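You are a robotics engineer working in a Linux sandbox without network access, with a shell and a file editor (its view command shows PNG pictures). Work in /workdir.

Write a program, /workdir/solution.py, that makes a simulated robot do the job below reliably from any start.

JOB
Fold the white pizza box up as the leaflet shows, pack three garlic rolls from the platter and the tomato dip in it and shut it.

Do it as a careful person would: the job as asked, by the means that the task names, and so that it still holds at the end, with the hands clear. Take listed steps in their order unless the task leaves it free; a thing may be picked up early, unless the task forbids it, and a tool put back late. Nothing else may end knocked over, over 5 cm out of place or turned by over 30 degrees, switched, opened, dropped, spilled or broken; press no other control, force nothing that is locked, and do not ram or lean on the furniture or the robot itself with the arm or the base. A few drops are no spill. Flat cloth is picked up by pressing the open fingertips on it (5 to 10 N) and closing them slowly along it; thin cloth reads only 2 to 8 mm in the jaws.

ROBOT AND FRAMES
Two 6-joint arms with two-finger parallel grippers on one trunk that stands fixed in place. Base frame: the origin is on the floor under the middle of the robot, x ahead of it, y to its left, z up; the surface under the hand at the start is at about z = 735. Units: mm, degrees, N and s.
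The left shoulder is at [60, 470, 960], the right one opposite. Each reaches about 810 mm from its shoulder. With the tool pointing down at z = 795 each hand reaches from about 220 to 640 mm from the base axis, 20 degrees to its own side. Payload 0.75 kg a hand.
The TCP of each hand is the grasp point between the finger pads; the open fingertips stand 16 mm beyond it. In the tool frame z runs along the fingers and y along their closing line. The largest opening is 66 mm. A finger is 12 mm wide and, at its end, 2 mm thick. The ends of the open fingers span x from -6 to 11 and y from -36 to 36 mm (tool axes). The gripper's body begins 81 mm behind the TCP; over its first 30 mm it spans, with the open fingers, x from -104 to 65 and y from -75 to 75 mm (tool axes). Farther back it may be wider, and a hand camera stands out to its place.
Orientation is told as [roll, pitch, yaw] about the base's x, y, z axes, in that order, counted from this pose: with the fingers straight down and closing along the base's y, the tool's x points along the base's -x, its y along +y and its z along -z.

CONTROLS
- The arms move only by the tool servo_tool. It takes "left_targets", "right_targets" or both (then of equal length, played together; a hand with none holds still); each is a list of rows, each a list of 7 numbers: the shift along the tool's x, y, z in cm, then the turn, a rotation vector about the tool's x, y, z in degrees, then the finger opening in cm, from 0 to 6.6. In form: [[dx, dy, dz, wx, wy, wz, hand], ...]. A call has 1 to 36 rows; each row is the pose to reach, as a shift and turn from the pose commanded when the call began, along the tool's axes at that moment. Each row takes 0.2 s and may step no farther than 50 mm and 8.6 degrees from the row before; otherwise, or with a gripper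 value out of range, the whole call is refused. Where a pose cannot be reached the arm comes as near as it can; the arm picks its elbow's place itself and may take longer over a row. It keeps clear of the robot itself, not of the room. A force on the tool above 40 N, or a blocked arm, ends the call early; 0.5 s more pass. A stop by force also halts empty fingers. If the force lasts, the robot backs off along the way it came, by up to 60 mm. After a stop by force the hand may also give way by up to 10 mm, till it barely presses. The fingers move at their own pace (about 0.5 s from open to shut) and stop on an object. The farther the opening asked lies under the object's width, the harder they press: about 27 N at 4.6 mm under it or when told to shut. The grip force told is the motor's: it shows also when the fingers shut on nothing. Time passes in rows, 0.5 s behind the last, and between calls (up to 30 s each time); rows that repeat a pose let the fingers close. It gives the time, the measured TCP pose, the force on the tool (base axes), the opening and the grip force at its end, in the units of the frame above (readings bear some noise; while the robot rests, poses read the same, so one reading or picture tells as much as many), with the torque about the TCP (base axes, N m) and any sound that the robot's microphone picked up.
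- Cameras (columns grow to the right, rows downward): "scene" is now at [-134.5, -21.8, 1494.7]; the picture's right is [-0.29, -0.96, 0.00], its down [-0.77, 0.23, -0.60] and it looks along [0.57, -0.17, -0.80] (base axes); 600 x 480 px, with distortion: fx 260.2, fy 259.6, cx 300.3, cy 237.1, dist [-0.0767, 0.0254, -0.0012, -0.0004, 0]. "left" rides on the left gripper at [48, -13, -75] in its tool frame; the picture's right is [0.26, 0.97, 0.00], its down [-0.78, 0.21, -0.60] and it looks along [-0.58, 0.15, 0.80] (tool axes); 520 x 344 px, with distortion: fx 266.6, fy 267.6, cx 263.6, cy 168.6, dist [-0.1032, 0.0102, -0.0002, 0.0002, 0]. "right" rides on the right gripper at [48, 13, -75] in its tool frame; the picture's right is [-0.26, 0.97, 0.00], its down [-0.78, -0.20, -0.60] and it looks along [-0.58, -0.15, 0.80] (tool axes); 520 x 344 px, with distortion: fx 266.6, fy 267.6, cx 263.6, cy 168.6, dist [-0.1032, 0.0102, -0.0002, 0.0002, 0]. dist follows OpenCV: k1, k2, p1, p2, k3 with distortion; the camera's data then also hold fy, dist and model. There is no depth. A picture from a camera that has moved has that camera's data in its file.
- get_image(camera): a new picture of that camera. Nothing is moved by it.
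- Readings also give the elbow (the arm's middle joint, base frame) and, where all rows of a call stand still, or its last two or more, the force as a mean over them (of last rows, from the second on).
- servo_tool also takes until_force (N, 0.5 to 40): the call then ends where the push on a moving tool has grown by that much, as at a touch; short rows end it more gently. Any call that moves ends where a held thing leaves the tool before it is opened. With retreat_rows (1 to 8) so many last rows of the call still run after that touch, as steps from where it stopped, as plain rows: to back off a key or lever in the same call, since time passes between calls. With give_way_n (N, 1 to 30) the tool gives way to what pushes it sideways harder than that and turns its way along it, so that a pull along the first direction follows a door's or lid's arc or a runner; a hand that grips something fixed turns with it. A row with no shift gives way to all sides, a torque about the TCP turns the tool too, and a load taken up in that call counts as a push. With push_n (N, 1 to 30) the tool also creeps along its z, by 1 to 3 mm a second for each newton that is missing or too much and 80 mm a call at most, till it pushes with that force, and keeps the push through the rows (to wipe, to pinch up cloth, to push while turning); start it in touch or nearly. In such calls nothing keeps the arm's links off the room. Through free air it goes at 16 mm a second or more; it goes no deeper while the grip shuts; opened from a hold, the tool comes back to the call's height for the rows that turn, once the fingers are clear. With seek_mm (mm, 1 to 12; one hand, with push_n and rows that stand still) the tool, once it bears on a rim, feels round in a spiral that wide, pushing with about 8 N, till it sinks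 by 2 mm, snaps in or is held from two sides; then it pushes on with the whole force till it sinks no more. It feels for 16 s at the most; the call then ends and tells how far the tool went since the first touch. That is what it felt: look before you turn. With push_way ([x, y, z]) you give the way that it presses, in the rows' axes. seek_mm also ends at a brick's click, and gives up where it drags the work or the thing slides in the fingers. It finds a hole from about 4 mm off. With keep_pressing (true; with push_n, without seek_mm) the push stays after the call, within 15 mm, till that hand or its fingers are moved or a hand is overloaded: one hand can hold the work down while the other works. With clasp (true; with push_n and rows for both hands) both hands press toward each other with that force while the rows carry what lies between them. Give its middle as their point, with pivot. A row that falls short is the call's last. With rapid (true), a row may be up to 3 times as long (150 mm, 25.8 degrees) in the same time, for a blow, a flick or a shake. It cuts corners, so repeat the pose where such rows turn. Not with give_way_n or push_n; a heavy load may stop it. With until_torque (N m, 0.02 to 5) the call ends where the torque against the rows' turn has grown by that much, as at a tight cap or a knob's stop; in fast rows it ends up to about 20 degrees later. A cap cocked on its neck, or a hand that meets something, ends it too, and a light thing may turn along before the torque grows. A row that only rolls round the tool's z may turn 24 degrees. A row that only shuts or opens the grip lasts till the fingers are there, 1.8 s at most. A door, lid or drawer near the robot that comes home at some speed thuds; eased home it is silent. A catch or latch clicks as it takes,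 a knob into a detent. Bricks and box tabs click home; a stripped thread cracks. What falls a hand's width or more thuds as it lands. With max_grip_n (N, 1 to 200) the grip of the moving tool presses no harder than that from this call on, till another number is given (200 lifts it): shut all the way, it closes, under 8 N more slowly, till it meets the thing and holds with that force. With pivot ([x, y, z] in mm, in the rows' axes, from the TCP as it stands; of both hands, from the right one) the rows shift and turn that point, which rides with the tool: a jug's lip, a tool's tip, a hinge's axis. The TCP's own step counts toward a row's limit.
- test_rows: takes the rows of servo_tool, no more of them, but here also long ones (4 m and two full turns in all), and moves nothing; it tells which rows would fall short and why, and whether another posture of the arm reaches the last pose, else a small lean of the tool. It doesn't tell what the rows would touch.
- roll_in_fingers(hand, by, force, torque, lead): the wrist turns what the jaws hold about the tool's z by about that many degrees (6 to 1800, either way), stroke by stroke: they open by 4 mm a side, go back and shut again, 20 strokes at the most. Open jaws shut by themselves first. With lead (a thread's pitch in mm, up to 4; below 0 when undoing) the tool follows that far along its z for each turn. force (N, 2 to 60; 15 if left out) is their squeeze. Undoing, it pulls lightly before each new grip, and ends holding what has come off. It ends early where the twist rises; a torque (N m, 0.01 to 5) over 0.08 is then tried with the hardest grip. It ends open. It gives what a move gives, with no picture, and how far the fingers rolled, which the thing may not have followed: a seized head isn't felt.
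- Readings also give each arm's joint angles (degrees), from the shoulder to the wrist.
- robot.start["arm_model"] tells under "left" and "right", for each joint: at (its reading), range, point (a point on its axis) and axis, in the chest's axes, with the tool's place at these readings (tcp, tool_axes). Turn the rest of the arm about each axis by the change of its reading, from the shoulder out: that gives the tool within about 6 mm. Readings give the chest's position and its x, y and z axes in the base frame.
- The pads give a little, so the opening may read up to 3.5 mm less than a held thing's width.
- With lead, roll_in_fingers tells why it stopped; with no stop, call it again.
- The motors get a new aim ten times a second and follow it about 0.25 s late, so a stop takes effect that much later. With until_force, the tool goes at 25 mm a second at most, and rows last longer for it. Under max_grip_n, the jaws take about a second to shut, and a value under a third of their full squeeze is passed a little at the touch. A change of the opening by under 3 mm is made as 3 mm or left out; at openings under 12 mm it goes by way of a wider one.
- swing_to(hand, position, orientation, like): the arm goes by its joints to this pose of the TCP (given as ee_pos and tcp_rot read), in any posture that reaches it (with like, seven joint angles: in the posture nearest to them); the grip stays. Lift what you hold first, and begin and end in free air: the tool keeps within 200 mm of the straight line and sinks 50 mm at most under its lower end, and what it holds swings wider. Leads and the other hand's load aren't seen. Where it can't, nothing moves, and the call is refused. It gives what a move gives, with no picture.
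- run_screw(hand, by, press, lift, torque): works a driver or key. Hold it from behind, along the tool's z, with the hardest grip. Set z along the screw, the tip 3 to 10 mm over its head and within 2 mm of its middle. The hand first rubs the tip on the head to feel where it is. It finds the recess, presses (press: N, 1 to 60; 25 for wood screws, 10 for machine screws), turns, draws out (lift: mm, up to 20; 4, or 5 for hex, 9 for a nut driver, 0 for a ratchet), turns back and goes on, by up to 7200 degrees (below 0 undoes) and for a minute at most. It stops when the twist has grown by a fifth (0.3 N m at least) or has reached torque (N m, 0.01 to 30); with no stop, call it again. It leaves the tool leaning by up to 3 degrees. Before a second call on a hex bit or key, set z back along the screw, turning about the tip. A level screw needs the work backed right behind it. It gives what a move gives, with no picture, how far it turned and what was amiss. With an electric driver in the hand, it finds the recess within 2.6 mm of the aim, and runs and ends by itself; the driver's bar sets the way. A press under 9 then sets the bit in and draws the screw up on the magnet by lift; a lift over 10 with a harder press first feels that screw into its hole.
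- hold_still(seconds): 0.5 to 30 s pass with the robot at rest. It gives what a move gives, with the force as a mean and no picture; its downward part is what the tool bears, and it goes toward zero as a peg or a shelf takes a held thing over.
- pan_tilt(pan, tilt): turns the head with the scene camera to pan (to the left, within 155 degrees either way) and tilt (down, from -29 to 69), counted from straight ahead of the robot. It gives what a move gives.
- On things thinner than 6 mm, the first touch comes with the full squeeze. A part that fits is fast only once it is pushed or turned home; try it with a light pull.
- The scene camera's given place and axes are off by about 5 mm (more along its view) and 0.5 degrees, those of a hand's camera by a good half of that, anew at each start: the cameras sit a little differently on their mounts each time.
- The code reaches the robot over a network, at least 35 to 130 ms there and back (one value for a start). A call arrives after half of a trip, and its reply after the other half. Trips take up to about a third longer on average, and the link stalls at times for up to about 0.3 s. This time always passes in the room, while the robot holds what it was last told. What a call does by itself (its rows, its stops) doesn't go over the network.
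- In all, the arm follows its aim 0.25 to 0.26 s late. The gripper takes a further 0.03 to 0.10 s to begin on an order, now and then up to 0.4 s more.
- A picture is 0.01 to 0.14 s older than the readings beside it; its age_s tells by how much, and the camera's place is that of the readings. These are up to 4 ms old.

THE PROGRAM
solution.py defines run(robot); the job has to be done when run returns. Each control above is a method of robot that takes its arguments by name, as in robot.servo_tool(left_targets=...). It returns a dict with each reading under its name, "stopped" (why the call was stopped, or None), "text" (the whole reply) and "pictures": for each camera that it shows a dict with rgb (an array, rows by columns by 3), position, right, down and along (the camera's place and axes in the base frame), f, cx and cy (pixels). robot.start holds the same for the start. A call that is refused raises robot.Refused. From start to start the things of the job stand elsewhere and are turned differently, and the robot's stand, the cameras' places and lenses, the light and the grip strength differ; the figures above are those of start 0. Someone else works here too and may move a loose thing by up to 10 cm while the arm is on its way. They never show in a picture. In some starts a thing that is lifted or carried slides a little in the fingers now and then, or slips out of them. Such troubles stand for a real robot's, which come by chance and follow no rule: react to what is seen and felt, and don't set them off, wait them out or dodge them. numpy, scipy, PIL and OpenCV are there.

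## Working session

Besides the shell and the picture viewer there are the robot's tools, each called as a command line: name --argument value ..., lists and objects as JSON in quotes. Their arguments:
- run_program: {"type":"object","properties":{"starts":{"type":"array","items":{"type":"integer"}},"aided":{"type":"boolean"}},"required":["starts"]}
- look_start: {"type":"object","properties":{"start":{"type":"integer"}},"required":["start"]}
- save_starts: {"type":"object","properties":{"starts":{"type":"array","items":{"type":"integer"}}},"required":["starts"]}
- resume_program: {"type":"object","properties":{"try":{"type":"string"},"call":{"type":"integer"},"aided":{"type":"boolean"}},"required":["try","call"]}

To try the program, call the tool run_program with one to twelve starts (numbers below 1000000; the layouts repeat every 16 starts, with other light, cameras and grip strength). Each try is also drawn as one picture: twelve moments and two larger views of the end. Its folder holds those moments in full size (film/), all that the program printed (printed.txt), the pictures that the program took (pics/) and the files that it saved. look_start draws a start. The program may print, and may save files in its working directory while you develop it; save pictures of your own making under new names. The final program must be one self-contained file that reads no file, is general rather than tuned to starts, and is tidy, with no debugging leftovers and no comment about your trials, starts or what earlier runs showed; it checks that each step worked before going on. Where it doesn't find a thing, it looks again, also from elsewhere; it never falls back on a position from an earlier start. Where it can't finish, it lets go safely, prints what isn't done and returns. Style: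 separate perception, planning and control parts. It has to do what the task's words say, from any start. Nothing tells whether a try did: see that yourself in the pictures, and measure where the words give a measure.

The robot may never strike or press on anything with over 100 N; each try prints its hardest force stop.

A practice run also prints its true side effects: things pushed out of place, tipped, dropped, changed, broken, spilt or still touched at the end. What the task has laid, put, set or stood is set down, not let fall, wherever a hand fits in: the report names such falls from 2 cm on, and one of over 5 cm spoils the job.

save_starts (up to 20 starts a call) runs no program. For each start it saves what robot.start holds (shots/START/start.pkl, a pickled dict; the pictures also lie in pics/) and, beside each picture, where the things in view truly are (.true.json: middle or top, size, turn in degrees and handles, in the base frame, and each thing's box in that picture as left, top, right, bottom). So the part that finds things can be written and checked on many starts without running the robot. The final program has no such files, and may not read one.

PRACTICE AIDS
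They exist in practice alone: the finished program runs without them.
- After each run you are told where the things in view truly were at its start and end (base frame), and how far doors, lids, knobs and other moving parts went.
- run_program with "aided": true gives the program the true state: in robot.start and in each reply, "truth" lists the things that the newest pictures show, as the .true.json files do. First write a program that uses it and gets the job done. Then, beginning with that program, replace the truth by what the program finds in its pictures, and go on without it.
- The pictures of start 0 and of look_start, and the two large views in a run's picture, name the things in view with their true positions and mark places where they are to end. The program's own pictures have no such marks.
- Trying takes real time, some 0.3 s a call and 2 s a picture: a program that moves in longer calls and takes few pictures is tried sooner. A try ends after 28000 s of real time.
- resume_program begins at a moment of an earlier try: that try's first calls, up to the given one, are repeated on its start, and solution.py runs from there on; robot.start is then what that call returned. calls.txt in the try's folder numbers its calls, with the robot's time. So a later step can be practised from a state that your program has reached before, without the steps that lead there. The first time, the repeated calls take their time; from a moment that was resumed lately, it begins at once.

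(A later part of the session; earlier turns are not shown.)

```bash
cd /workdir && for f in x5 x7 x10 x11 x12 x13 x14 harness resume; do echo "#### $f"; cat dev/$f.py; done; cat mk.sh dev/lg.sh
```

```text
#### x5
def scoop_path(box, x=0.0):
    h0=box.angles['top']+box.angles['inner']; i0=box.angles['inner']
    def at(front, top, bend, s, lean, push=3.0, gap=0.0):
        bent = box.but({"front": front, "top": top, "inner": i0+bend})
        normal=bent.frames()["inner"][0][:, 2]
        return Pose.at_tip(panel_point(bent, "inner", x, 141 + s, -1)-normal*gap, leaning(box, lean), WIDE, 1, normal*push)
    entry=[Pose.at_tip(box.world((x,y,4.5)),leaning(box,52),WIDE,1) for y in (206,184)]
    up=[at(*r) for r in ((3,4,8,38,52),(14,8,12,34,52),(28,8,12,28,52),(44,8,10,24,52),(60,7,9,23,48),(76,7,9,23,44),(90,7,9,23,40))]
    over=[at(90,t,b,s,l,6) for t,b,s,l in ((22,18,23,38),(42,18,24,36),(62,16,26,34),(82,16,28,32),(88,22,30,30))]
    return entry,up,over
def front_path2(box, x=0.0, s=35.0):
    def tips(front, hem, backing=40, s=s):
        top = min(hem - box.angles['inner'] - 12, 88) if hem<178 else 90
        bent = box.but({"front": front, "top": top, "inner": hem - top})
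        push = bent.frames()["inner"][0][:, 2] * 6
        return panel_point(bent, "inner", x, 141 + s, -1), panel_point(bent, "front", x, 81.3 + backing, -1), push
    f0,h0=box.angles['front'],box.angles['top']+box.angles['inner']
    carry, close = [], []
    inside,_,push=tips(f0,h0)
    carry += [Pose.at_tip(inside-push*k, leaning(box, 38), 54, -1) for k in (3,0.5)]
    for front, hem in ((44, 70), (56, 76), (68, 82)):
        if front>f0+4:
            inside, _, push = tips(front, max(hem,h0+10))
            carry.append(Pose.at_tip(inside, leaning(box, 38), 56, -1, push))
    for front, hem, backing, ss in ((80, 88, 40,s), (87, 96, 40,s), (90, 106, 38,s), (90, 118, 33,s), (90, 130, 27,s+1), (90, 145, 21,s+2), (90, 160, 16,s+3), (90, 180, 13,s+5)):
        inside, outside, push = tips(front, max(hem,h0+10), backing, ss)
        across = box.local(inside) - box.local(outside)
        lean = np.degrees(np.arctan2(across[2], -across[1])) if hem < 150 else 0.0
        close.append(Pose.at_tip((inside + outside) / 2, leaning(box, lean), np.linalg.norm(across), 0, -UP * 5 - box.axes[:, 1] * 2))
    return carry, close
def front_pass(D):
    arm=D.left; box=D.box
    carry, close = front_path2(box)
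    D.move(arm, [carry[0].but(UP * 12)])
    D.settle(arm, carry[0], 2.0, 2)
    for pose in carry[1:] + close:
        D.move(arm, [pose], step=8, swing=4, max_grip_n=200)
        D.note("front want %s %.0f"%(box.local(pose.tip()).round()[1:],pose.opening))
    D.move(arm, [close[-1].but(opening=0)], hold=4)
    D.note("shut")
    D.move(arm, [close[-1].but(opening=30, force=(0, 0, 0))], hold=2)
    D.note("open")
    D.rise(arm, 100, WIDE)
    D.note("done")
def true_angles(D):
    if not D.dry:
        for k,v in D.R.truth.angles.items(): D.tracker.angles[k]=v
def front_try(D):
    arm=D.left
    D.inspect(arm, watching(D.box.world((0, 110, 0)), D.box.yaw - 20, 130, -20), reach=12); box=D.box
    D.press_down(D.right, Pose.at_tip(box.world((0, -47, CARD + 1)), turn(-box.axes[:, 1] * 5) @ leaning(box, -36), 0), 26)
    D.tracker.expect(None, 3, 1); D.tracker.look("left"); box=D.box
    entry,up,over=scoop_path(box)
    D.move(arm,[entry[0].but(UP*70),entry[0].but(UP*12)]); D.settle(arm,entry[0],1.5,2)
    for p in entry[1:]+up+over:
        D.move(arm,[p],step=6,swing=4); D.note('scoop want %s'%box.local(p.tip(1)).round()[1:]+' at %s'%D.R.truth.local(arm.pose.tip(1)).round()[1:])
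    D.move(arm,[p.but(force=(0,0,0)) for p in (over[2],over[0],up[-2],up[-3].but(box.axes[:,1]*25+UP*25))],step=14)
    D.note('back'); D.tracker.angles.update(front=48,top=45); true_angles(D)
    front_pass(D)
    D.rise(D.right,110); true_angles(D)
    D.inspect(D.left, watching(D.box.world((0, 40, 0)), D.box.yaw, 150, -25), reach=12)
#### x7
def at_wall(box, name, angle, force=0.0, gap=0.0):
    """The left hand with its outer finger against the outside of a side wall or a wing."""
    panel = PANELS[name]
    side, y = np.sign(panel.hinge[0]), 30.0 if "side" in name else -205.0
    lean = turn(box.axes[:, 1] * side * np.interp(angle, (40, 75, 115), (21, 15, 0)))
    axes, out, bent = lean @ tool(box.yaw - 90, 15), box.axes[:, 0] * side, box.but({name: angle})
    inward, edge = bent.frames()[name][0][:, 2], panel.hinge[0] + side * panel.length
    if angle < 75:
        tip, inward = panel_point(bent, name, edge, y, -1) - 9 * lean @ UP, unit(inward - out)
    else:
        tip = panel_point(bent, name, edge - side * 9, y, -1)
    return Pose.at_tip(tip + out * gap, axes, np.interp(angle, (100, 140), (WIDE, 30)), -side, inward * force)
def behind(box,y): return Pose.at_tip(box.world((0, y, CARD + 1)), turn(-box.axes[:, 1] * 5) @ leaning(box, -36), 0)
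def press_over(D,name):
    arm,box=D.left,D.box; a0=box.angles[name]; panel=PANELS[name]; s=np.sign(panel.hinge[0])
    first=at_wall(box,name,a0,gap=9); assert first.axes[:,1]@box.axes[:,0]<0
    def ang():
        p=box.local(arm.pose.tip(-s)); d=vec((p[0]-panel.hinge[0])*s,p[2]-1.5); r=np.linalg.norm(d); return np.degrees(np.arctan2(d[1],d[0])+np.arcsin(1.5/r)),r
    D.move(arm,[first.but(UP*(100-box.local(first.tip())[2])),first.but(UP*25)]); D.settle(arm,first,2.0,1)
    for a,b in ((a0,90),(90,140)):
        D.move(arm,[at_wall(box,name,t,5) for t in np.linspace(a,b,8)],step=8,swing=4); D.note('push %.0f r%.0f'%ang())
    for a,f in ((152,15),(161,22),(165,26),(168,28)) if 'side' in name else ((152,6),(162,8),(168,10),(172,12)):
        ok=D.move(arm,[at_wall(box,name,a,f)],step=6,hold=1); D.note('press %.0f r%.0f'%ang())
        if not ok or np.linalg.norm(arm.force)>(27 if 'side' in name else 14) or ang()[0]>166: break
    D.move(arm,[arm.goal]*10)
    D.motion.insist(arm,[at_wall(box,name,t,f*(1 if 'side' in name else .4)) for t,f in ((158,15),(145,6),(130,3),(115,2),(100,1),(88,0))]+[at_wall(box,name,88,gap=6),at_wall(box,name,88,gap=6).but(UP*60)],step=12)
    D.tracker.expect(box.but({name:91}),3,1); D.tracker.look('left',{name:8}); D.note('set')
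#### x10
def front_path3(box, x=0.0):
    def tips(front, hem, backing=40, s=42):
        top = min(hem - box.angles['inner'] - 6, 94)
        bent = box.but({"front": front, "top": top, "inner": hem - top})
        push = bent.frames()["inner"][0][:, 2] * 3
        return panel_point(bent, "inner", x, 141 + s, -1), panel_point(bent, "front", x, 81.3 + backing, -1), push
    f0,h0=box.angles['front'],box.angles['top']+box.angles['inner']
    inside,_,push=tips(f0,h0,s=38)
    carry = [Pose.at_tip(inside-push*k, leaning(box, 38), 58, -1) for k in (6,1)]
    for front, hem in ((58, 76), (68, 84)):
        inside, _, push = tips(front, hem, s=39)
        carry.append(Pose.at_tip(inside, leaning(box, 38), 58, -1, push))
    close=[]
    for front, hem, backing, ss in ((80, 92, 40,40), (87, 100, 38,41), (90, 110, 34,42), (90, 120, 28,43), (90, 131, 21,44), (90, 142, 15,45), (90, 150, 10,47), (90, 156, 7,49)):
        inside, outside, push = tips(front, hem, backing, ss)
        across = box.local(inside) - box.local(outside)
        lean = np.degrees(np.arctan2(across[2], -across[1]))
        close.append(Pose.at_tip((inside + outside) / 2, leaning(box, lean), np.linalg.norm(across), 0, -UP * 2))
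    return carry, close
@guarded
def run(D):
    true_angles(D); D.only=['front','top','inner','far side','near side','far front ear','near front ear']
    arm=D.left; box=D.box
    carry, close = front_path3(box)
    D.move(arm, [carry[0].but(UP * 12)]); D.settle(arm, carry[0], 2.0, 2)
    for pose in carry[1:] + close:
        D.move(arm, [pose], step=8, swing=4, max_grip_n=200)
        D.note("front want %s %.0f"%(box.local(pose.tip()).round()[1:],pose.opening))
    for g,asked in ((26,26),(21,19),(16,10),(11,0),(10,0)):
        D.move(arm,[Pose.at_tip(box.world((0,82.8-g/2,9)),leaning(box,0),asked)],hold=3); D.note('shut %d'%g)
    if D.R.truth.angles['inner']<80:
        for lean,z in ((5,10),(10,12),(15,13),(0,9)):
            D.move(arm,[Pose.at_tip(box.world((0,82.8-arm.reading.opening/2,z)),leaning(box,lean),0)],hold=2,swing=2); D.note('roll %d'%lean)
    D.move(arm, [arm.goal.but(opening=30)], hold=2); D.note("open")
    D.rise(arm, 100, WIDE); D.note("done")
    D.rise(D.right,110); true_angles(D)
    D.inspect(D.left, watching(D.box.world((0, 40, 0)), D.box.yaw, 150, -25), reach=12)
#### x11
def on_wall(box, opening, height=0.0):
    """The left hand with the near side wall between its fingers."""
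    return Pose.at_tip(box.world((-81.5, 10, 24 + height)), tool(box.yaw + 90), opening)
def between(a,b,count):
    return [Box(*(vec(a.x,a.y,a.yaw)*(1-t)+vec(b.x,b.y,b.yaw)*t),a.angles) for t in np.linspace(0,1,count+1)[1:]]
def carry(D,x,y,yaw):
    arm,box=D.left,D.box; goal=Box(x,y,yaw,box.angles)
    D.move(arm,[on_wall(box,46,110),on_wall(box,46,50)]); D.settle(arm,on_wall(box,46,42),2.0,1)
    D.move(arm,[on_wall(box,46),on_wall(box,20),on_wall(box,0)],step=14,hold=3,max_grip_n=200); D.note('pinch')
    count=on_wall(box,0).steps_to(on_wall(goal,0),16,4)
    went=D.move(arm,[on_wall(box,0,8)]+[on_wall(b,0,8) for b in between(box,goal,count)]+[on_wall(goal,0,-2)],hold=1,carrying=True); D.note('carried')
    D.motion.insist(arm,[on_wall(goal,20),on_wall(goal,46),on_wall(goal,46,50),on_wall(goal,WIDE,90)],step=20)
    D.tracker.expect(goal,8,3)
#### x12
SLOTS=(((31,-28),165),((-31,28),152),((-31,-28),225),((31,28),225))
def pack(D):
    arm=D.right
    things=[np.array(p,float) for p in ((305,-233,760),(525,-326,760),(378,-264,760),(452,-295,760))]
    for p,((X,Y),heading) in zip(things,SLOTS):
        box=D.box; way=(p-SHOULDER['right'])[:2]; azimuth=np.degrees(np.arctan2(way[1],way[0])); pitch=12
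        def at(h,g): return Pose.at_tip(vec(p[0]-6,p[1],TABLE+18+h),tool(azimuth,pitch),g)
        def to(h,g): return Pose.at_tip(box.world((X,Y,9+h)),tool(box.yaw+heading,pitch),g)
        D.move(arm,[at(110,WIDE),at(40,WIDE)]); D.settle(arm,at(32,WIDE),1.5,2)
        D.move(arm,[at(0,WIDE)],step=10,hold=1); D.move(arm,[at(0,0)],hold=6,max_grip_n=3); D.note('grip',arm=arm); g=arm.reading.opening
        D.move(arm,[at(100,0),to(110,0),to(60,0)],step=22,carrying=True); D.settle(arm,to(50,0),1.5,2)
        D.move(arm,[to(-1,0)],step=8,hold=1,carrying=True); D.note('down',arm=arm)
        D.move(arm,[to(0,g+9)]*3+[to(60,g+9),to(120,WIDE)],step=15); D.note('packed',arm=arm)
    D.move(arm,[PARKED['right']],max_grip_n=200)
#### x13
def on_lid_face(box,back,lid,s,lean,gap=0.0,force=0.0,opening=0.0):
    bent=box.but({'back':back,'lid':lid}); inward=bent.frames()['lid'][0][:,2]
    return Pose.at_tip(panel_point(bent,'lid',0,-134.5-s,-1)-inward*gap,leaning(box,-lean),opening,-1,inward*force)
def on_flap(box,back,opening,lean,height=0.0):
    bent=box.but({'back':back*0.82,'lid':back*0.2}); axes=leaning(box,-lean)
    return Pose.at_tip(panel_point(bent,'flap',0,-287.8)-axes[:,2]*(15+height),axes,opening)
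def raise_back(D):
    arm,box=D.right,D.box
    D.press_down(D.left,Pose.at_tip(box.world((0,-5,CARD+1)),tool(box.yaw+90,-27),0),18)
    lean=min(90-box.angles['flap'],32)
    D.move(arm,[on_flap(box,0,46,lean,120),on_flap(box,0,46,lean,50)],hold=1)
    D.tracker.expect(None,3,1); D.tracker.look('right'); D.note('over flap',arm=arm); box=D.box
    D.settle(arm,on_flap(box,0,46,lean,38),2.0,1)
    D.move(arm,[on_flap(box,0,46,lean),on_flap(box,0,20,lean),on_flap(box,0,0,lean)],step=14,hold=3,max_grip_n=12); D.note('pinch',arm=arm)
    D.move(arm,[on_flap(box,b,0,lean-b/2.6) for b in np.linspace(0,60,16)],hold=3,carrying=True); D.note('lifted',arm=arm)
    D.move(arm,[on_flap(box,b,0,lean-b/2.6) for b in np.linspace(54,20,8)]+[on_flap(box,19,g,lean-12,h) for g,h in ((30,0),(46,0),(46,50))],max_grip_n=200); D.note('let',arm=arm)
    first=on_lid_face(box,12,0,140,52,14,0,WIDE); back=-box.axes[:,1]*50
    D.move(arm,[first.but(back+UP*110),first.but(back+UP*10),first]); D.note('under',arm=arm)
    for rows in (((20,4,132,52,14),(35,8,124,53,10),(50,9,120,55,3)),((62,10,116,57,0),(75,10,112,59,0),(88,11,110,60,0)),((90,17,110,60,0),)):
        D.move(arm,[on_lid_face(box,*r,1.5,WIDE) for r in rows],step=16,hold=1); D.note('up',arm=arm)
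    D.move(arm,[arm.goal]*6); D.note('dwell',arm=arm)
    D.move(arm,[on_lid_face(box,*r,0,WIDE) for r in ((75,10,112,58,0),(60,9,116,55,0),(45,5,122,52,6),(34,0,130,50,14))]+[on_lid_face(box,34,0,130,50,14,0,WIDE).but(back*1.6+UP*20)],step=22)
    D.rise(D.left,130,WIDE)
    D.tracker.expect(box.but({'back':38,'lid':0}),4,2); D.note('raised')
def at_flap_crease(box,opened,flap,lift=0.0,gap=0.0,push=0.0):
    """The left hand astride the flap's crease: one fingertip on the lid, the other on the flap."""
    bent=box.but({'back':89,'lid':91-opened,'flap':flap})
    inner=panel_point(bent,'lid',0,-246,-1); normal=bent.frames()['flap'][0][:,2]
    outer=panel_point(bent,'flap',0,-287.8-28,-1)-normal*gap
    across=box.local(outer)-box.local(inner)
    return Pose.at_tip(inner+UP*lift,leaning(box,np.degrees(np.arctan2(-across[2],across[1]))),min(np.linalg.norm(across),WIDE),-1,normal*push-UP*1.5)
def shut(D):
    left,right,box=D.left,D.right,D.box
    D.press_down(left,Pose.at_tip(box.world((0,68,56.5)),leaning(box,62),0),22)
    b0=box.angles['back']; first=on_lid_face(box,b0,0,128,55,22); back=-box.axes[:,1]*60
    D.move(right,[first.but(back+UP*40),first]); D.note('behind',arm=right)
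    for rows in (((b0+8,2,124,55,9),(58,6,118,56,0),(72,9,110,57,0),(86,12,100,58,0)),((90,24,92,58,0),(90,38,84,57,0)),((90,54,74,56,0),)):
        D.move(right,[on_lid_face(box,*r,2) for r in rows],step=14,hold=1); D.note('over',arm=right)
    D.motion.insist(left,[left.goal.but(force=-UP*8),left.goal.but(force=(0,0,0)),left.goal.but(box.axes[:,1]*40+UP*12,force=(0,0,0)),left.goal.but(box.axes[:,1]*90+UP*60,WIDE,(0,0,0))],step=20)
    D.move(right,[on_lid_face(box,90,62,58,55,0,3)],step=8,hold=1); D.note('low',arm=right)
    P=box.angles['flap']; top=at_flap_crease(box,29,P,gap=6)
    D.move(left,[top.but(UP*70+box.axes[:,1]*30),top.but(UP*30)]); D.settle(left,top.but(UP*20),1.5,1)
    D.move(left,[top,at_flap_crease(box,24,P,gap=4)],step=8,hold=1); D.note('astride')
    stop=Pose.at_tip(box.world((0,-83.5,42)),leaning(box,-55),0)
    D.move(right,[right.goal.but(UP*12-box.axes[:,1]*10,force=(0,0,0)),stop.but(UP*35-box.axes[:,1]*20),stop.but(-box.axes[:,1]*12),stop],step=14,hold=1); D.note('stop',arm=right)
    for a,b in ((P,80),(80,100),(100,112)):
        D.play(left=[at_flap_crease(box,24,t,push=(t-P)/10) for t in np.linspace(a,b,5)[1:]],right=[stop.but(force=box.axes[:,1]*(b-P)/10)],step=6,swing=4,hold=1,max_grip_n=200); D.note('flap')
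    for o in (18,12.5):
        D.move(left,[at_flap_crease(box,o,112,push=5.5)],step=6,hold=1); D.note('tuck')
    inner=left.goal.tip(-1)
    D.play(left=[Pose.at_tip(inner,leaning(box,lean),g,-1,-UP*2) for lean,g in ((16,54),(4,WIDE),(-4,WIDE))],right=[stop.but(force=box.axes[:,1]*2)],step=6,swing=4,hold=1); D.note('open')
    for z,f in ((68,3),(60,4),(55,6)):
        D.move(left,[Pose.at_tip(box.world((0,30,z)),leaning(box,-6),WIDE,-1,-UP*f)],step=6,hold=2); D.note('press')
    D.play(left=[left.goal.but(UP*90,force=(0,0,0))],right=[stop.but(-box.axes[:,1]*30+UP*20),stop.but(-box.axes[:,1]*60+UP*110)],step=15); D.note('off')
    D.move(right,[PARKED['right']]); D.robot.hold_still(seconds=10) if 0 else D.R.hold_still(seconds=10); D.note('later')
    D.tracker.expect(box.but({'back':90,'lid':90,'flap':90}),4,2)
    D.inspect(left, watching(D.box.world((0, 40, 50)), D.box.yaw-60, 130, -10), reach=12)
#### x14
@guarded
def run(D):
    true_angles(D); D.only=['back','lid','flap','far wing','near wing']
    def dry(**k):
        if D.dry: D.tracker.angles.update({n.replace('_',' '):v for n,v in k.items()})
    D.inspect(D.left, watching(D.box.world((0, -190, 0)), -50, 150, -10), reach=24)
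    D.fold_flat('near wing',-90,33,-7); D.fold_flat('far wing',-90,33,7); D.move(D.left,[watching(D.box.world((0, -100, 0)), -70, 150, 10)])
    D.press_down(D.right,behind(D.box,-283),24); D.tracker.expect(None, 3, 1); D.tracker.look("left")
    press_over(D,'far wing'); press_over(D,'near wing'); D.rise(D.right,110); D.move(D.right,[PARKED['right']])
    D.fold_flat('flap',0,54); D.note('MARK')
    D.inspect(D.left, watching(D.box.world((0, -20, 0)), 0, 150, -10), reach=24)
    carry(D,385,200,0)
    D.inspect(D.left, watching(D.box.world((0, -20, 0)), 0, 150, -10), reach=24)
    raise_back(D); true_angles(D)
    D.inspect(D.left, watching(D.box.world((0, 0, 0)), -20, 150, -10), reach=12); D.note('MARK')
    shut(D)
#### harness


# ---------------- development harness (not part of the final program) ----------------
import pickle, sys, time
LOG=[]
def say(*a): LOG.append(' '.join(map(str,a)))
np.set_printoptions(precision=1, suppress=True, linewidth=220)
TRUE={'right side':'near side','left side':'far side','right front ear':'near front ear','left front ear':'far front ear','right back ear':'near back ear','left back ear':'far back ear','front wall':'front','wall top':'top','inner wall':'inner','back wall':'back','lid':'lid','right lid wing':'near wing','left lid wing':'far wing','lid flap':'flap'}
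ABBR={'near side':'Sn','far side':'Sf','near front ear':'Efn','far front ear':'Eff','near back ear':'Ebn','far back ear':'Ebf','front':'F','top':'T','inner':'I','back':'B','lid':'L','near wing':'Wn','far wing':'Wf','flap':'P','floor':'_'}
def true_box(things,old=None):
    b=old.copy() if old else Box(0,0,0); b.z=getattr(old,'z',0); b.tilt=getattr(old,'tilt',0)
    for t in things or []:
        if t['name']=='white pizza box': b.x,b.y,b.yaw=*t['centre'][:2],wrap(t['yaw']+180); b.z=t['centre'][2]-736; b.tilt=t['tilt']
        elif t['name'][16:] in TRUE: b.angles[TRUE[t['name'][16:]]]=t['now']
    return b
def fmt(b,only=None):
    return '(%.0f,%.0f,%.0f%s) '%(b.x,b.y,b.yaw,' z%d t%d'%(b.z,b.tilt) if getattr(b,'z',0)>1 or getattr(b,'tilt',0)>1 else '')+' '.join('%s=%.0f'%(ABBR[k],v) for k,v in b.angles.items() if abs(v)>1.5 and (only is None or k in only))
class Logged:
    def __init__(s,robot):
        s._r=robot; s.start=robot.start; s.Refused=robot.Refused; s.log=[]; s.snap=None; s.snaps={}; s.n=RESUME['n'] if 'RESUME' in globals() else 0; s.truth=true_box(robot.start.get('truth')); s.time=robot.start.get('time',0)
        s.log.append(('start',{},robot.start,None))
    def __getattr__(s,name):
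        f=getattr(s._r,name)
        def call(**k):
            if s.snap: s.snaps[s.n]=s.snap()
            r=f(**k); s.n+=name!='test_rows'; s.truth=true_box(r.get('truth'),s.truth); s.time=r.get('time',s.time)
            fr=sys._getframe(1); st=[]
            while fr and len(st)<7:
                st.append('%s:%d'%(fr.f_code.co_name,fr.f_lineno)); fr=fr.f_back
            st=[x for x in st if x.split(':')[0] not in('play','move','<lambda>')][:4]
            s.log.append((name,k,r,st))
            if r.get('stopped') and 'as was asked' not in r['stopped']: say('   STOP',s.n,st[:2],r['stopped'][11:80])
            for l in r.get('text','').split('\n'):
                if 'out of reach' in l: say('   SHORT',s.n,st[:3],l[:5],l[55:140])
                if 'heard' in l: say('   SOUND',s.n,l[:80])
            return r
        return call
    def save(s): pickle.dump(s.log,open('out.pkl','wb'))
class Dev(Folder):
    """prints estimate against truth; with aid=True wrong angles are put right from the truth"""
    aid=True; only=None
    def __init__(s,robot):
        s.R=Logged(robot); st=dict(robot.start); s.dry=st.get('dry'); s.fits=[]
        if 'RESUME' in globals(): st['arm_model']=RESUME['model']
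        Folder.__init__(s,s.R,st); s.start=st; take=s.tracker.take; T=s.tracker
        s.R.snap=lambda: dict(state=T.state.tolist(),doubt=T.doubt.tolist(),angles={k:float(v) for k,v in T.angles.items()},
            arms={h:[[x.tolist() for x in (q.place,q.axes,np.array(q.opening),q.force)] for q in (a.aim,a.goal)]+[a.lag.tolist(),a.trim.tolist()] for h,a in s.motion.arms.items()})
        if 'RESUME' in globals():
            T.state,T.doubt,T.angles=np.array(RESUME['state']),np.array(RESUME['doubt']),dict(RESUME['angles'])
            for h,a in s.motion.arms.items():
                q=T.state[T.PART[h]]; a.calibrate(q[:6],q[6:9])
                if 'arms' in RESUME: q=RESUME['arms'][h]; a.aim,a.goal,a.lag,a.trim=Pose(*q[0]),Pose(*q[1]),np.array(q[2]),np.array(q[3])
        def logged_take(view,fit):
            before=s.tracker.box; e0=view.error.copy(); ok=take(view,fit) if not s.dry else True
            s.fits.append((s.R.n,view.place,view.axes,view.pivot,e0,fit.error,(before.x,before.y,before.yaw,before.angles),(fit.box.x,fit.box.y,fit.box.yaw,fit.box.angles),fit.count,fit.share,ok)); s.new=True
            return ok
        s.tracker.take=logged_take; s.new=False
        if s.dry: s.tracker.look=lambda *a,**k: True
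    def note(s,tag,crease=None,inset=0,arm=None):
        arm=arm or s.left; t=s.R.truth; b=s.box; line='%3d %3.0fs %s'%(s.R.n,s.R.time,tag)
        if s.new:
            s.new=False; f=s.fits[-1]; line+=' fit %d %.2f%s est %s'%(f[8],f[9],'' if f[10] else ' REJECTED',fmt(b,s.only))
            for k,v in t.angles.items():
                if abs(v-b.angles[k])>4 and s.aid and not s.dry: s.tracker.angles[k]=v; line+=' FIX '+ABBR[k]
        else:
            A=t.axes.T; p=t.local(arm.pose.tip(crease.inner if crease else 0))
            line+=' tip %s F %s T %s g %.0f/%.0f'%(p.round().astype(int),(A@arm.force).round().astype(int),(A@arm.torque).round(1),arm.reading.opening,arm.grip)
        say(line,'|',fmt(t,s.only))
    def save(s):
        open('log.txt','w').write('\n'.join(LOG)+'\n'); print(LOG[-1] if LOG else '')
        s.R.snaps[s.R.n]=s.R.snap(); s.R.save(); pickle.dump(dict(snaps=s.R.snaps,first=RESUME['n'] if 'RESUME' in globals() else 0,fits=s.fits,state=s.tracker.state,doubt=s.tracker.doubt),open('fits.pkl','wb'))
def guarded(f):
    def run(robot):
        D=Dev(robot)
        try: f(D)
        except Exception:
            import traceback; traceback.print_exc(file=sys.stdout if not D.dry else sys.stderr)
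        finally: D.save()
    return run
#### resume
import sys,glob,pickle,json,numpy as np
run,n=sys.argv[1].split(':'); n=int(n); d=glob.glob('runs/'+run+'*')[0]; N=int(d.split('start')[1].split('_')[0])
F=pickle.load(open(d+'/fits.pkl','rb'))
if 'snaps' in F: R=F['snaps'][n]
else:
    f=[f for f in F['fits'] if f[0]<=n and f[10]][-1]; st=F['state'].copy(); st[:3]=f[7][:3]
    R=dict(state=st.tolist(),doubt=F['doubt'].tolist(),angles={k:float(v) for k,v in f[7][3].items()})
R['n']=n; R['model']=json.loads(json.dumps(pickle.load(open(f'shots/{N%16}/start.pkl','rb'))['arm_model'],default=lambda a:a.tolist()))
print('RESUME=',repr(R))
# sh mk.sh START|RUN:CALL|- xN : solution.py = src + harness + experiment, then a dry run
s=$1; shift; cat src/*.py dev/harness.py $(for x in "$@"; do echo dev/$x.py; done) > solution.py
case $s in *:*) python3 dev/resume.py $s >> solution.py;; esac
[ "$s" = "-" ] || python3 dev/dry2.py $s
# sh dev/lg.sh RUN [sed-range] : compact log
grep -v "held thing" runs/$1*/log.txt | sed -e 's/ T \[[^]]*\]//' -e 's/  */ /g' -e 's/\[ /[/g' | sed -n "${2:-1,\$}p" | cut -c1-${3:-170}
```

```bash
cd /workdir && cat src/c_vision.py; cat dev/vis.py dev/mont.py dev/dry.py
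```

```text
# ----------------------------------------------------------------------------------------------
# Perception: pictures, and the box model fitted to them
# ----------------------------------------------------------------------------------------------

class View:
    """A picture with its camera. `error` is how far the camera truly lies from where it is read:
    a shift, and a turn about `pivot`."""

    def __init__(self, picture, pivot=None, error=None):
        self.rgb = np.asarray(picture["rgb"], np.float32)
        self.place = np.array(picture["position"], float)
        self.axes = np.array([picture["right"], picture["down"], picture["along"]], float).T
        self.focal = vec(picture["f"], picture.get("fy", picture["f"]))
        self.centre = vec(picture["cx"], picture["cy"])
        self.dist = np.array(picture.get("dist", [0] * 5), float)
        self.pivot = self.place if pivot is None else pivot
        self.error = np.zeros(6) if error is None else np.array(error, float)

    def camera(self, error=None):
        error = self.error if error is None else error
        rotation = turn(error[3:])
        return self.pivot + error[:3] + rotation @ (self.place - self.pivot), rotation @ self.axes

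    def project(self, points, error=None):
        place, axes = self.camera(error)
        q = (points - place) @ axes
        depth = np.maximum(q[..., 2], 1.0)
        x, y = q[..., 0] / depth, q[..., 1] / depth
        k1, k2, p1, p2, k3 = self.dist
        r2 = np.minimum(x * x + y * y, 2.5)
        gain = 1 + r2 * (k1 + r2 * (k2 + r2 * k3))
        bent = np.stack([x * gain + 2 * p1 * x * y + p2 * (r2 + 2 * x * x),
                         y * gain + p1 * (r2 + 2 * y * y) + 2 * p2 * x * y], -1)
        return np.where(q[..., 2:] > 1.0, bent * self.focal + self.centre, -1000.0)

    def rays(self, pixels):
        matrix = np.array([[self.focal[0], 0, self.centre[0]], [0, self.focal[1], self.centre[1]], [0, 0, 1]])
        flat = cv2.undistortPoints(np.asarray(pixels, float).reshape(-1, 1, 2), matrix, self.dist).reshape(-1, 2)
        return np.c_[flat, np.ones(len(flat))] @ self.camera()[1].T

    def at_height(self, pixels, height):
        place, rays = self.camera()[0], self.rays(pixels)
        return place + rays * ((height - place[2]) / np.minimum(rays[:, 2], -1e-3))[:, None]

    def holds(self, pixels, margin=2):
        size = vec(self.rgb.shape[1], self.rgb.shape[0]) - 1
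        return ((pixels >= margin) & (pixels <= size - margin)).all(-1)

    def classify(self, samples):
        """Tell card from table, given points of which a good share lies on each."""
        smooth = cv2.GaussianBlur(self.rgb, (0, 0), 0.8)
        pixels = self.project(samples)
        colours = sample(smooth, pixels[self.holds(pixels)])
        if len(colours) < 30:
            colours = smooth[::4, ::4].reshape(-1, 3)
        whiteness = colours[:, 2] - 0.5 * colours[:, 0]
        card = np.median(colours[whiteness >= 0.85 * np.percentile(whiteness, 97)], axis=0)
        self.balanced = self.rgb / card
        smooth = smooth / card
        self.grey = self.balanced.mean(2)
        self.white = 2 * self.balanced[..., 2] - self.balanced[..., 0]
        level = smooth.mean(2)
        warmth = (smooth[..., 0] - smooth[..., 2]) / (level + 0.05)
        self.kind = np.where(warmth > 0.2, -1.0, np.where(level > 0.58, 1.0, 0.0)).astype(np.float32)
        robot = cv2.morphologyEx((self.kind == 0).astype(np.uint8), cv2.MORPH_OPEN, np.ones((7, 7), np.uint8))
        self.robot = cv2.dilate(robot, np.ones((5, 5), np.uint8)).astype(np.float32)


def sample(image, pixels, mode=cv2.INTER_LINEAR):
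    """Values of an image at an array of pixels; zero outside."""
    shape = pixels.shape[:-1]
    flat = pixels.reshape(-1, 2).astype(np.float32)
    padded = np.vstack([flat, np.zeros((-len(flat) % 1024 or 1024, 2), np.float32)]).reshape(-1, 1024, 2)
    values = cv2.remap(image, padded, None, mode)
    return values.reshape(-1, *image.shape[2:])[:len(flat)].reshape(*shape, *image.shape[2:])


class Marks:
    """Points on the flat blank: along its edges, along its dark lines, and on its faces."""
    EDGE, CREASE, SLOT, FACE = range(4)

    def __init__(self):
        self.names = list(PANELS)
        rows = []
        for index, panel in enumerate(PANELS.values()):
            for a, b in zip(panel.outline, np.roll(panel.outline, -1, 0)):
                own_crease = panel.parent and abs((np.r_[(a + b) / 2, 0] - panel.hinge) @ panel.out) < 0.1
                rows += self.line(index, self.CREASE if own_crease else self.EDGE, a, b)
            low, high = panel.outline.min(0), panel.outline.max(0)
            contour = panel.outline.astype(np.float32)
            rows += [(index, self.FACE, x, y, 1, 0) for x in np.arange(low[0] + 4, high[0], 11)
                     for y in np.arange(low[1] + 4, high[1], 11) if cv2.pointPolygonTest(contour, (x, y), True) > 3]
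        for s in (-1, 1):
            rows += self.line(0, self.SLOT, vec(s * 27, 75), vec(s * 63, 75)) * 2
        rows = np.array(rows)
        self.panel, self.sort = rows[:, 0].astype(int), rows[:, 1].astype(int)
        self.point, self.along = np.c_[rows[:, 2:4], np.full(len(rows), CARD / 2)], np.c_[rows[:, 4:], np.zeros(len(rows))]

    @staticmethod
    def line(index, sort, a, b):
        length = np.linalg.norm(b - a)
        count = int((length - 2) // 4)
        return [(index, sort, *(a + (b - a) * (i + 1) / (count + 1)), *((b - a) / length)) for i in range(count)]

    def placed(self, box, chosen, lift=0.0):
        """The chosen marks in the base frame, `lift` off the middle of the card, and their panels' axes."""
        frames = box.frames()
        rotations = np.array([frames[name][0] for name in self.names])[self.panel[chosen]]
        shifts = np.array([frames[name][1] for name in self.names])[self.panel[chosen]]
        flat = self.point[chosen] + np.multiply.outer(lift, UP)
        return np.einsum("nij,nj->ni", rotations, flat) + shifts, rotations


MARKS = Marks()
HULLS = {name: cv2.convexHull(panel.outline.astype(np.float32))[:, 0].astype(float) for name, panel in PANELS.items()}


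def first_hit(box, eye, points):
    """How far along the rays from `eye` to `points` the box is met (1 at the point; inf for a miss)."""
    nearest = np.full(len(points), np.inf)
    for name, (rotation, shift) in box.frames().items():
        start, rays = (eye - shift) @ rotation, (points - eye) @ rotation
        height = CARD if start[2] > CARD / 2 else 0.0
        t = (height - start[2]) / np.where(np.abs(rays[:, 2]) < 1e-6, 1e-6, rays[:, 2])
        hit = start[:2] + t[:, None] * rays[:, :2]
        sides = np.roll(HULLS[name], -1, 0) - HULLS[name]
        offsets = hit[:, None] - HULLS[name]
        inside = (sides[:, 0] * offsets[..., 1] - sides[:, 1] * offsets[..., 0] >= 0).all(1)
        nearest = np.where(inside & (t > 0), np.minimum(nearest, t), nearest)
    return nearest


class Sight:
    """What a camera should see of the box: which marks, and what lies beside each."""

    def __init__(self, box, view):
        eye = view.camera()[0]
        everything = np.arange(len(MARKS.sort))
        points, rotations = MARKS.placed(box, everything)
        rays = points - eye
        reach = np.linalg.norm(rays, axis=1)
        facing = -(rotations[:, :, 2] * rays).sum(1) / reach
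        self.lift = np.sign(facing) * CARD / 2
        points = points + rotations[:, :, 2] * self.lift[:, None]
        along = np.einsum("nij,nj->ni", rotations, MARKS.along)
        across = np.cross(rays, along)
        across /= np.linalg.norm(across, axis=1)[:, None] + 1e-9
        across *= np.sign((across * np.cross(along, rotations[:, :, 2])).sum(1))[:, None]
        seen = (first_hit(box, eye, points) > 1 - 4 / reach) & (np.abs(facing) > 0.1)
        lines = MARKS.sort != MARKS.FACE
        self.beside = points + across * (6 + reach[:, None] * 0.008)
        clear = np.isinf(first_hit(box, eye, self.beside)) & np.isinf(first_hit(box, eye, points + across * 3.5))
        flat = np.array([abs(box.angles[name]) < 12 for name in MARKS.names])[MARKS.panel]
        self.points = points
        self.faces = seen & ~lines
        self.outline = seen & clear & lines & (MARKS.sort != MARKS.SLOT)
        self.dark = seen & ((MARKS.sort == MARKS.SLOT) | (MARKS.sort == MARKS.CREASE) & flat & (self.lift > 0) & ~clear)
        self.rim = seen & ~clear & (MARKS.sort == MARKS.EDGE) & (first_hit(box, eye, points + across * 3.5) > 1 + 14 / reach)

    def region(self):
        """Points that should show card (+1) and table (-1)."""
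        points = np.vstack([self.points[self.faces], self.beside[self.outline]])
        return points, np.r_[np.ones(self.faces.sum()), -np.ones(self.outline.sum())]


def agreement(view, points, signs):
    """How well card and table lie where they should; the last axis but one runs over the points."""
    match = sample(view.kind, view.project(points), cv2.INTER_NEAREST) * signs
    return (np.maximum(match, 0) + 3 * np.minimum(match, 0)).sum(-1)


def search_pose(box, view, reach, step, yaws):
    """The best place for the box on a grid about its present one."""
    points, signs = Sight(box, view).region()
    thin = slice(None, None, max(1, len(points) // 450))
    local, signs = box.local(points[thin]), signs[thin]
    line = np.arange(-reach, reach + 0.1, step)
    shifts = np.stack(np.meshgrid(line, line, [0.0]), -1).reshape(-1, 3)
    best = -np.inf, box
    for yaw in yaws:
        turned = Box(box.x, box.y, box.yaw + yaw, box.angles)
        scores = agreement(view, turned.world(local) + shifts[:, None], signs) - 0.02 * np.linalg.norm(shifts, axis=1) - 0.05 * abs(yaw)
        i = scores.argmax()
        if scores[i] > best[0]:
            best = scores[i], Box(box.x + shifts[i, 0], box.y + shifts[i, 1], turned.yaw, box.angles)
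    return best[1]


def edge_profiles(box, view, span):
    """Look across each visible line mark. Gives the marks, their pixels, normals, offsets and responses."""
    sight = Sight(box, view)
    chosen = np.flatnonzero(sight.outline | sight.dark | sight.rim)
    points, rotations = MARKS.placed(box, chosen, sight.lift[chosen])
    pixels = view.project(points)
    along = view.project(points + np.einsum("nij,nj->ni", rotations, MARKS.along[chosen])) - pixels
    normals = along[:, ::-1] * (1, -1) / (np.linalg.norm(along, axis=1)[:, None] + 1e-9)
    normals *= np.sign((normals * (view.project(sight.beside[chosen]) - pixels)).sum(1))[:, None]
    keep = view.holds(pixels, 5) & (sample(view.robot, pixels) == 0)
    chosen, pixels, normals = chosen[keep], pixels[keep], normals[keep]
    pad = 8
    offsets = np.arange(-2 * span - pad, 2 * span + pad + 1) / 2
    across = pixels[:, None] + offsets[:, None] * normals[:, None]
    tangent = normals[:, None, ::-1] * (1, -1)
    white, grey = (sum(sample(image, across + k * tangent) for k in (-1, 0, 1)) / 3 for image in (view.white, view.grey))

    def shifted(profile, by):
        return profile[:, pad + by:profile.shape[1] - pad + by]

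    def step(profile):
        return sum(shifted(profile, -k) - shifted(profile, k) for k in (1, 2, 3)) / 3

    line = np.minimum(shifted(grey, -pad), shifted(grey, pad)) - (shifted(grey, -1) + shifted(grey, 0) + shifted(grey, 1)) / 3
    strong = MARKS.sort[chosen] == MARKS.SLOT
    responses = np.where(sight.outline[chosen, None], step(white) / 0.25,
                         np.where(sight.dark[chosen, None], line / np.where(strong, 0.2, 0.06)[:, None], np.abs(step(grey)) / 0.12))
    usable = view.holds(across) & (sample(view.robot, across) == 0)
    responses = responses * (shifted(usable, -pad // 2) & shifted(usable, pad // 2))
    weights = np.where(sight.outline[chosen] | strong, 1.0, 0.5)
    return chosen, sight.lift[chosen], pixels, normals, offsets[pad:-pad], responses, weights


class Fit:
    """The box and the camera's error, fitted to the edges in a view. `doubt` is the covariance of the values
    expected: x, y and yaw of the box, then the six of the camera; `creases` gives the spread of loose angles."""

    def __init__(self, box, view, doubt, creases=None, start=None, spans=(8, 5, 3, 2, 2)):
        creases = creases or {}
        self.view, self.names = view, list(creases)
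        self.base = start or box
        prior = np.r_[box.x, box.y, box.yaw, view.error, [box.angles[name] for name in creases]]
        state = np.r_[self.base.x, self.base.y, self.base.yaw, view.error, [self.base.angles[name] for name in creases]]
        stiffness = np.linalg.inv(block_diag(doubt, np.diag(np.square(list(creases.values())))))
        normal, self.count, self.share = stiffness, 0, 0.0
        for span in spans:
            view.error = state[3:9]
            chosen, lift, pixels, normals, offsets, responses, weights = edge_profiles(self.boxed(state), view, span)
            if len(chosen) < 10:
                break
            peak = (responses * (1 - 0.3 * (offsets / span) ** 2)).argmax(1).clip(1, len(offsets) - 2)
            a, b, c = (responses[np.arange(len(peak)), peak + k] for k in (-1, 0, 1))
            found = (b > 0.4) & (b >= a) & (b >= c)
            gaps = offsets[peak] + 0.25 * (a - c) / np.minimum(a - 2 * b + c, -1e-6) * found

            def offset_at(values):
                moved = view.project(MARKS.placed(self.boxed(values), chosen, lift)[0], values[3:9])
                return ((moved - pixels) * normals).sum(1)

            slopes = np.array([offset_at(state + 0.05 * e) / 0.05 for e in np.eye(len(state))]).T
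            change = np.zeros(len(state))
            for scale in np.geomspace(span, max(span / 6, 0.5), 5):
                misses = gaps - slopes @ change
                w = found * weights * np.minimum(b, 1) / (1 + (misses / scale) ** 2) ** 2 / (2 + span)
                normal = slopes.T @ (slopes * w[:, None]) + stiffness
                change = np.linalg.solve(normal, slopes.T @ (w * gaps) + stiffness @ (prior - state))
            state = state + change
            good = found & (np.abs(gaps - slopes @ change) < 1.2) & (weights == 1)
            self.count, self.share = int(good.sum()), good.sum() / max((weights == 1).sum(), 1)
        view.error = state[3:9]
        self.box, self.error, self.change = self.boxed(state), state[3:9], (state - prior)[:9]
        self.covariance = np.linalg.inv(normal)

    def boxed(self, state):
        return Box(*state[:3], {**self.base.angles, **dict(zip(self.names, state[9:]))})


def support(box, view, span=2):
    """How much of a view speaks for the box as given: edges found where they should be, less those missing."""
    chosen, _, _, _, offsets, responses, weights = edge_profiles(box, view, span)
    if not len(chosen):
        return -np.inf
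    best = (np.minimum(responses, 1) * (1 - 0.3 * (offsets / span) ** 2)).max(1)
    points, signs = Sight(box, view).region()
    return (weights * (best - 0.3)).sum() + 0.5 * np.minimum(sample(view.kind, view.project(points), cv2.INTER_NEAREST) * signs, 0).sum()


def search_angle(box, view, name, spread):
    """The box with one crease at the angle that the view speaks for most."""
    expected, best = box.angles[name], (-np.inf, box)
    for angle in np.arange(max(expected - 3 * spread, 0), min(expected + 3 * spread, 125), 3.0):
        trial = box.but({name: angle})
        score = support(trial, view, 4) - ((angle - expected) / spread) ** 2
        best = max(best, (score, trial), key=lambda pair: pair[0])
    return best[1]


def finger_outline(opening):
    """Points round the ends of the open fingers (tool frame), with the outline's direction at each."""
    points, directions = [], []
    for f in (-1, 1):
        y = f * opening / 2
        for start, way in (((-1.3, y, 15), (-2, 0, -13)), ((-0.4, y, 15.6), (7.8, 0, 0)), ((8.5, y + f * 2.5, 14.6), (4.6, f * 7.2, -20))):
            points += [vec(*start) + t * vec(*way) for t in np.linspace(0, 1, 12)]
            directions += [unit(way)] * 12
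    return np.array(points), np.array(directions)


def camera_shift(view, hand):
    """How far a hand camera sits from its given place (tool axes), from its own fingers; and how clear they are."""
    points, directions = finger_outline(hand.opening)
    points, directions = points @ hand.axes.T + hand.place, directions @ hand.axes.T
    pixels = view.project(points)
    normals = (view.project(points + 0.1 * directions) - pixels)[:, ::-1] * (1, -1)
    normals /= np.linalg.norm(normals, axis=1)[:, None]
    image = np.log(cv2.GaussianBlur(view.rgb.mean(2), (0, 0), 0.8) + 25)
    best = np.zeros(3)
    for reach, step in ((9.1, 0.7), (1.0, 0.2)):
        line = np.arange(-reach, reach + 0.01, step)
        shifts = best + np.stack(np.meshgrid(line, line, line), -1).reshape(-1, 3)
        moved = view.project(points - (shifts @ hand.axes.T)[:, None])
        contrast = np.tanh(2 * np.abs(sample(image, moved + normals) - sample(image, moved - normals))).mean(1)
        index = (contrast - 0.0004 * (shifts ** 2).sum(1)).argmax()
        best = shifts[index]
    return best, contrast[index]


def table_grid(centre, reach, step=12):
    line = np.arange(-reach, reach + 1, step)
    return np.stack(np.meshgrid(centre[0] + line, centre[1] + line, [TABLE]), -1).reshape(-1, 3)
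import sys,pickle,json,glob,time
for f in sorted(glob.glob("src/*.py"))+["dev/harness.py"]: exec(compile(open(f).read(),f,"exec"))
from PIL import Image
def load(run): return pickle.load(open(sorted(glob.glob(f'runs/{run}*'))[-1]+'/out.pkl','rb'))
def draw(view,box,s=1.5,txt='',crop=None,flip=False):
    im=(255*(view.rgb/255)**.75).astype(np.uint8); im=cv2.resize(im,None,fx=s,fy=s,interpolation=cv2.INTER_CUBIC)
    if box is not None:
        S=Sight(box,view); uv=(view.project(S.points)+.5)*s-.5
        for m,c in((S.outline,(255,0,0)),(S.dark,(0,200,0)),(S.rim,(0,80,255))):
            for u,v in uv[m]:
                if abs(u)<5000 and abs(v)<5000: cv2.circle(im,(int(u*16),int(v*16)),14,c,-1,cv2.LINE_AA,4)
    if crop: im=np.ascontiguousarray(im[int(crop[1]*s):int(crop[3]*s),int(crop[0]*s):int(crop[2]*s)])
    if flip: im=np.ascontiguousarray(im[::-1,::-1])
    cv2.putText(im,txt,(3,14),0,.5,(255,255,0)); return im
def sheet(ims,n,name='tmp/a.jpg'):
    H=max(i.shape[0] for i in ims); W=max(i.shape[1] for i in ims); ims=[np.pad(i,((0,H-i.shape[0]),(0,W-i.shape[1]),(0,0))) for i in ims]
    while len(ims)%n: ims.append(ims[0]*0)
    Image.fromarray(np.vstack([np.hstack(ims[i:i+n]) for i in range(0,len(ims),n)])).save(name,quality=88)
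import sys,glob,numpy as np
from PIL import Image
# mont.py run cam [crop x0,y0,x1,y1] [scale] [cols] [slice]
d=sorted(glob.glob('runs/'+sys.argv[1]+'*'))[-1]; cam=sys.argv[2]
crop=eval(sys.argv[3]) if len(sys.argv)>3 else None; s=float(sys.argv[4]) if len(sys.argv)>4 else 1; n=int(sys.argv[5]) if len(sys.argv)>5 else 3
f=sorted(glob.glob(d+'/film/*.png')) if cam=='film' else sorted(glob.glob(d+f'/pics/*_{cam}.png'))
if len(sys.argv)>6: f=eval('f['+sys.argv[6]+']') if ':' in sys.argv[6] else [f[i] for i in eval(sys.argv[6]+',')]
ims=[]
for x in f:
    im=Image.open(x).convert('RGB')
    if 'left' in x or 'right' in x: im=im.rotate(180)
    if crop: im=im.crop(crop)
    im=im.resize((int(im.width*s),int(im.height*s)),Image.LANCZOS); a=np.array(im); a=(255*(a/255)**0.75).astype(np.uint8)
    import cv2; cv2.putText(a,x.split('/')[-1][:-4],(3,12),0,.45,(255,255,0)); ims.append(a)
while len(ims)%n: ims.append(ims[0]*0)
Image.fromarray(np.vstack([np.hstack(ims[i:i+n]) for i in range(0,len(ims),n)])).save('tmp/a.jpg',quality=88)
import sys,json,runpy; sys.path.insert(0,'dev')
from lib import *; from kin import Kin
BOXES=[((-35,-75,-110),(35,75,-81)),((-125,-21,-150),(-60,21,-92)),((-60,-30,-200),(35,30,-110)),((40,-22,-98),(65,22,-72)),((-25,-50,-81),(25,50,-45))]
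def cloud(b,n=4):
    g=np.stack(np.meshgrid(*[np.linspace(b[0][i],b[1][i],n) for i in range(3)]),-1).reshape(-1,3); return g
PTS=np.vstack([cloud(b,5) for b in BOXES[:4]])
def sdf(P,b):
    c=(V(*b[0])+b[1])/2; e=(V(*b[1])-b[0])/2; q=np.abs(P-c)-e
def body(K,q):
    p,R,P,A=K.fk(q,True); return p,R,PTS@R.T+p,P[2]+np.linspace(0,1,8)[:,None]*(P[4]-P[2])
def gap(a,b):
    d=[]
    for x,y in((a,b),(b,a)):
        L=(x[2]-y[0])@y[1]; F=(x[3]-y[0])@y[1]
        d+=[min(sdf(L,bx).min(),sdf(F,bx).min()-35) for bx in BOXES]
    return min(min(d),np.linalg.norm(a[3][:,None]-b[3],axis=2).min()-70)
class Fake:
    class Refused(Exception): pass
    def __init__(s,n,start=None):
        s.start=start or pickle.load(open(f'shots/{n}/start.pkl','rb'))
        st0=pickle.load(open(f'shots/{n}/start.pkl','rb')); s.pics=st0['pictures']
        s.tr=s.start.get('truth') or json.load(open(f'shots/{n}/pics/000_scene.true.json'))['things']; s.start['truth']=s.tr
        s.K={h:Kin(st0['arm_model'][h]) for h in HANDS}; s.q={h:np.delete(s.start[h+'_joint angles'],2) for h in s.K}
        s.c={h:[np.array(s.start[h+'_ee_pos']),rpy2R(s.start[h+'_tcp_rot']),66] for h in s.K}; s.n=0
    def rep(s):
        r=dict(s.start); r['pictures']={}; r['text']=''; r['stopped']=None; r['sound']=None
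        for h in s.K:
            r[h+'_ee_pos']=list(s.c[h][0]); r[h+'_tcp_rot']=list(R2rpy(s.c[h][1])); r[h+'_gripper_width']=max(s.c[h][2],s.fakeg(h)); r[h+'_joint angles']=list(np.insert(s.q[h],2,0)); r[h+'_grip_force']=10
        return r
    def fakeg(s,h): return 45 if s.c[h][2] in(1,20) else 0
    def servo_tool(s,left_targets=None,right_targets=None,**k):
        s.n+=1; T={h:r for h,r in (('left',left_targets),('right',right_targets)) if r}; c0={h:list(s.c[h]) for h in T}; W={}
        def note(k,v): W[k]=min(W.get(k,999),v)
        for i in range(len(next(iter(T.values())))):
            for h,rows in T.items():
                r=rows[i]; p=c0[h][0]+c0[h][1]@V(*r[:3])*10; R=c0[h][1]@rotv(r[3:6]); s.q[h],e=s.K[h].ik(p,R,s.q[h]); s.c[h]=[p,R,r[6]*10]
                note(h+' ik',16-e*8); note(h+' sing',abs(s.q[h][4])+5); note(h+' elbow',s.q[h][2]-8)
            if i%2==0 or i==len(rows)-1:
                b={h:body(s.K[h],s.q[h]) for h in HANDS}; note('hands',gap(b['left'],b['right']))
                for h in T: note(h+' table',b[h][2][:,2].min()-735+5); note(h+' platform',sdf(b[h][2],((-500,-900,0),(180,900,833))).min())
        bad={k:round(v) for k,v in W.items() if v<15}
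        if bad:
            import traceback; fr=[f for f in traceback.extract_stack() if f.filename=='solution.py' and f.name not in('go','mv','<module>','play','move','call','settle')]
            print('  !!',s.n,[(f.name,f.lineno) for f in fr][-2:],bad,file=sys.stderr)
        return s.rep()
    def swing_to(s,hand,position,orientation,**k):
        s.c[hand][:2]=np.array(position),rpy2R(orientation); s.q[hand],e=s.K[hand].ik(*s.c[hand][:2],s.q[hand])
        if e>1: print('  !! swing',hand,e,file=sys.stderr)
        return s.rep()
    def get_image(s,camera): return dict(stopped=None,text='',truth=s.tr,pictures={camera:s.pics[camera]})
    def hold_still(s,seconds): return s.rep()
    def pan_tilt(s,**k): return s.rep()
if __name__=='__main__':
    import os,io,contextlib,glob
    a=sys.argv[1]
    if ':' in a:
        d=glob.glob('runs/'+a.split(':')[0]+'*')[0]; log=pickle.load(open(d+'/out.pkl','rb')); st=dict([r for _,_,r in log if 'left_ee_pos' in r][-1]); st['truth']=log[-1][2]['truth']
        f=Fake(int(d.split('start')[1])%16,st)
    else: f=Fake(int(a))
    g=runpy.run_path('solution.py'); os.chdir('tmp')
    with contextlib.redirect_stdout(io.StringIO()): g['run'](f)
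    print('dry ok',f.n,'calls')
```

```bash
cd /workdir && sed -i 's/(WIDE, 30)), -side, inward/(WIDE, 30)), side, inward/; s/; assert first.axes\[:,1\]@box.axes\[:,0\]<0//; s/arm.pose.tip(-s)/arm.pose.tip(s)/' dev/x7.py && sh mk.sh 037_start4:252 x5 x7 x11 x13 x14 2>&1 | grep -v table
```

```text
  !! 6 [('stroke', 1044), ('pressing', 1025)] {'left platform': 12}
  !! 56 [('run', 1398), ('press_over', 1311)] {'left platform': 14}
dry ok 151 calls
```

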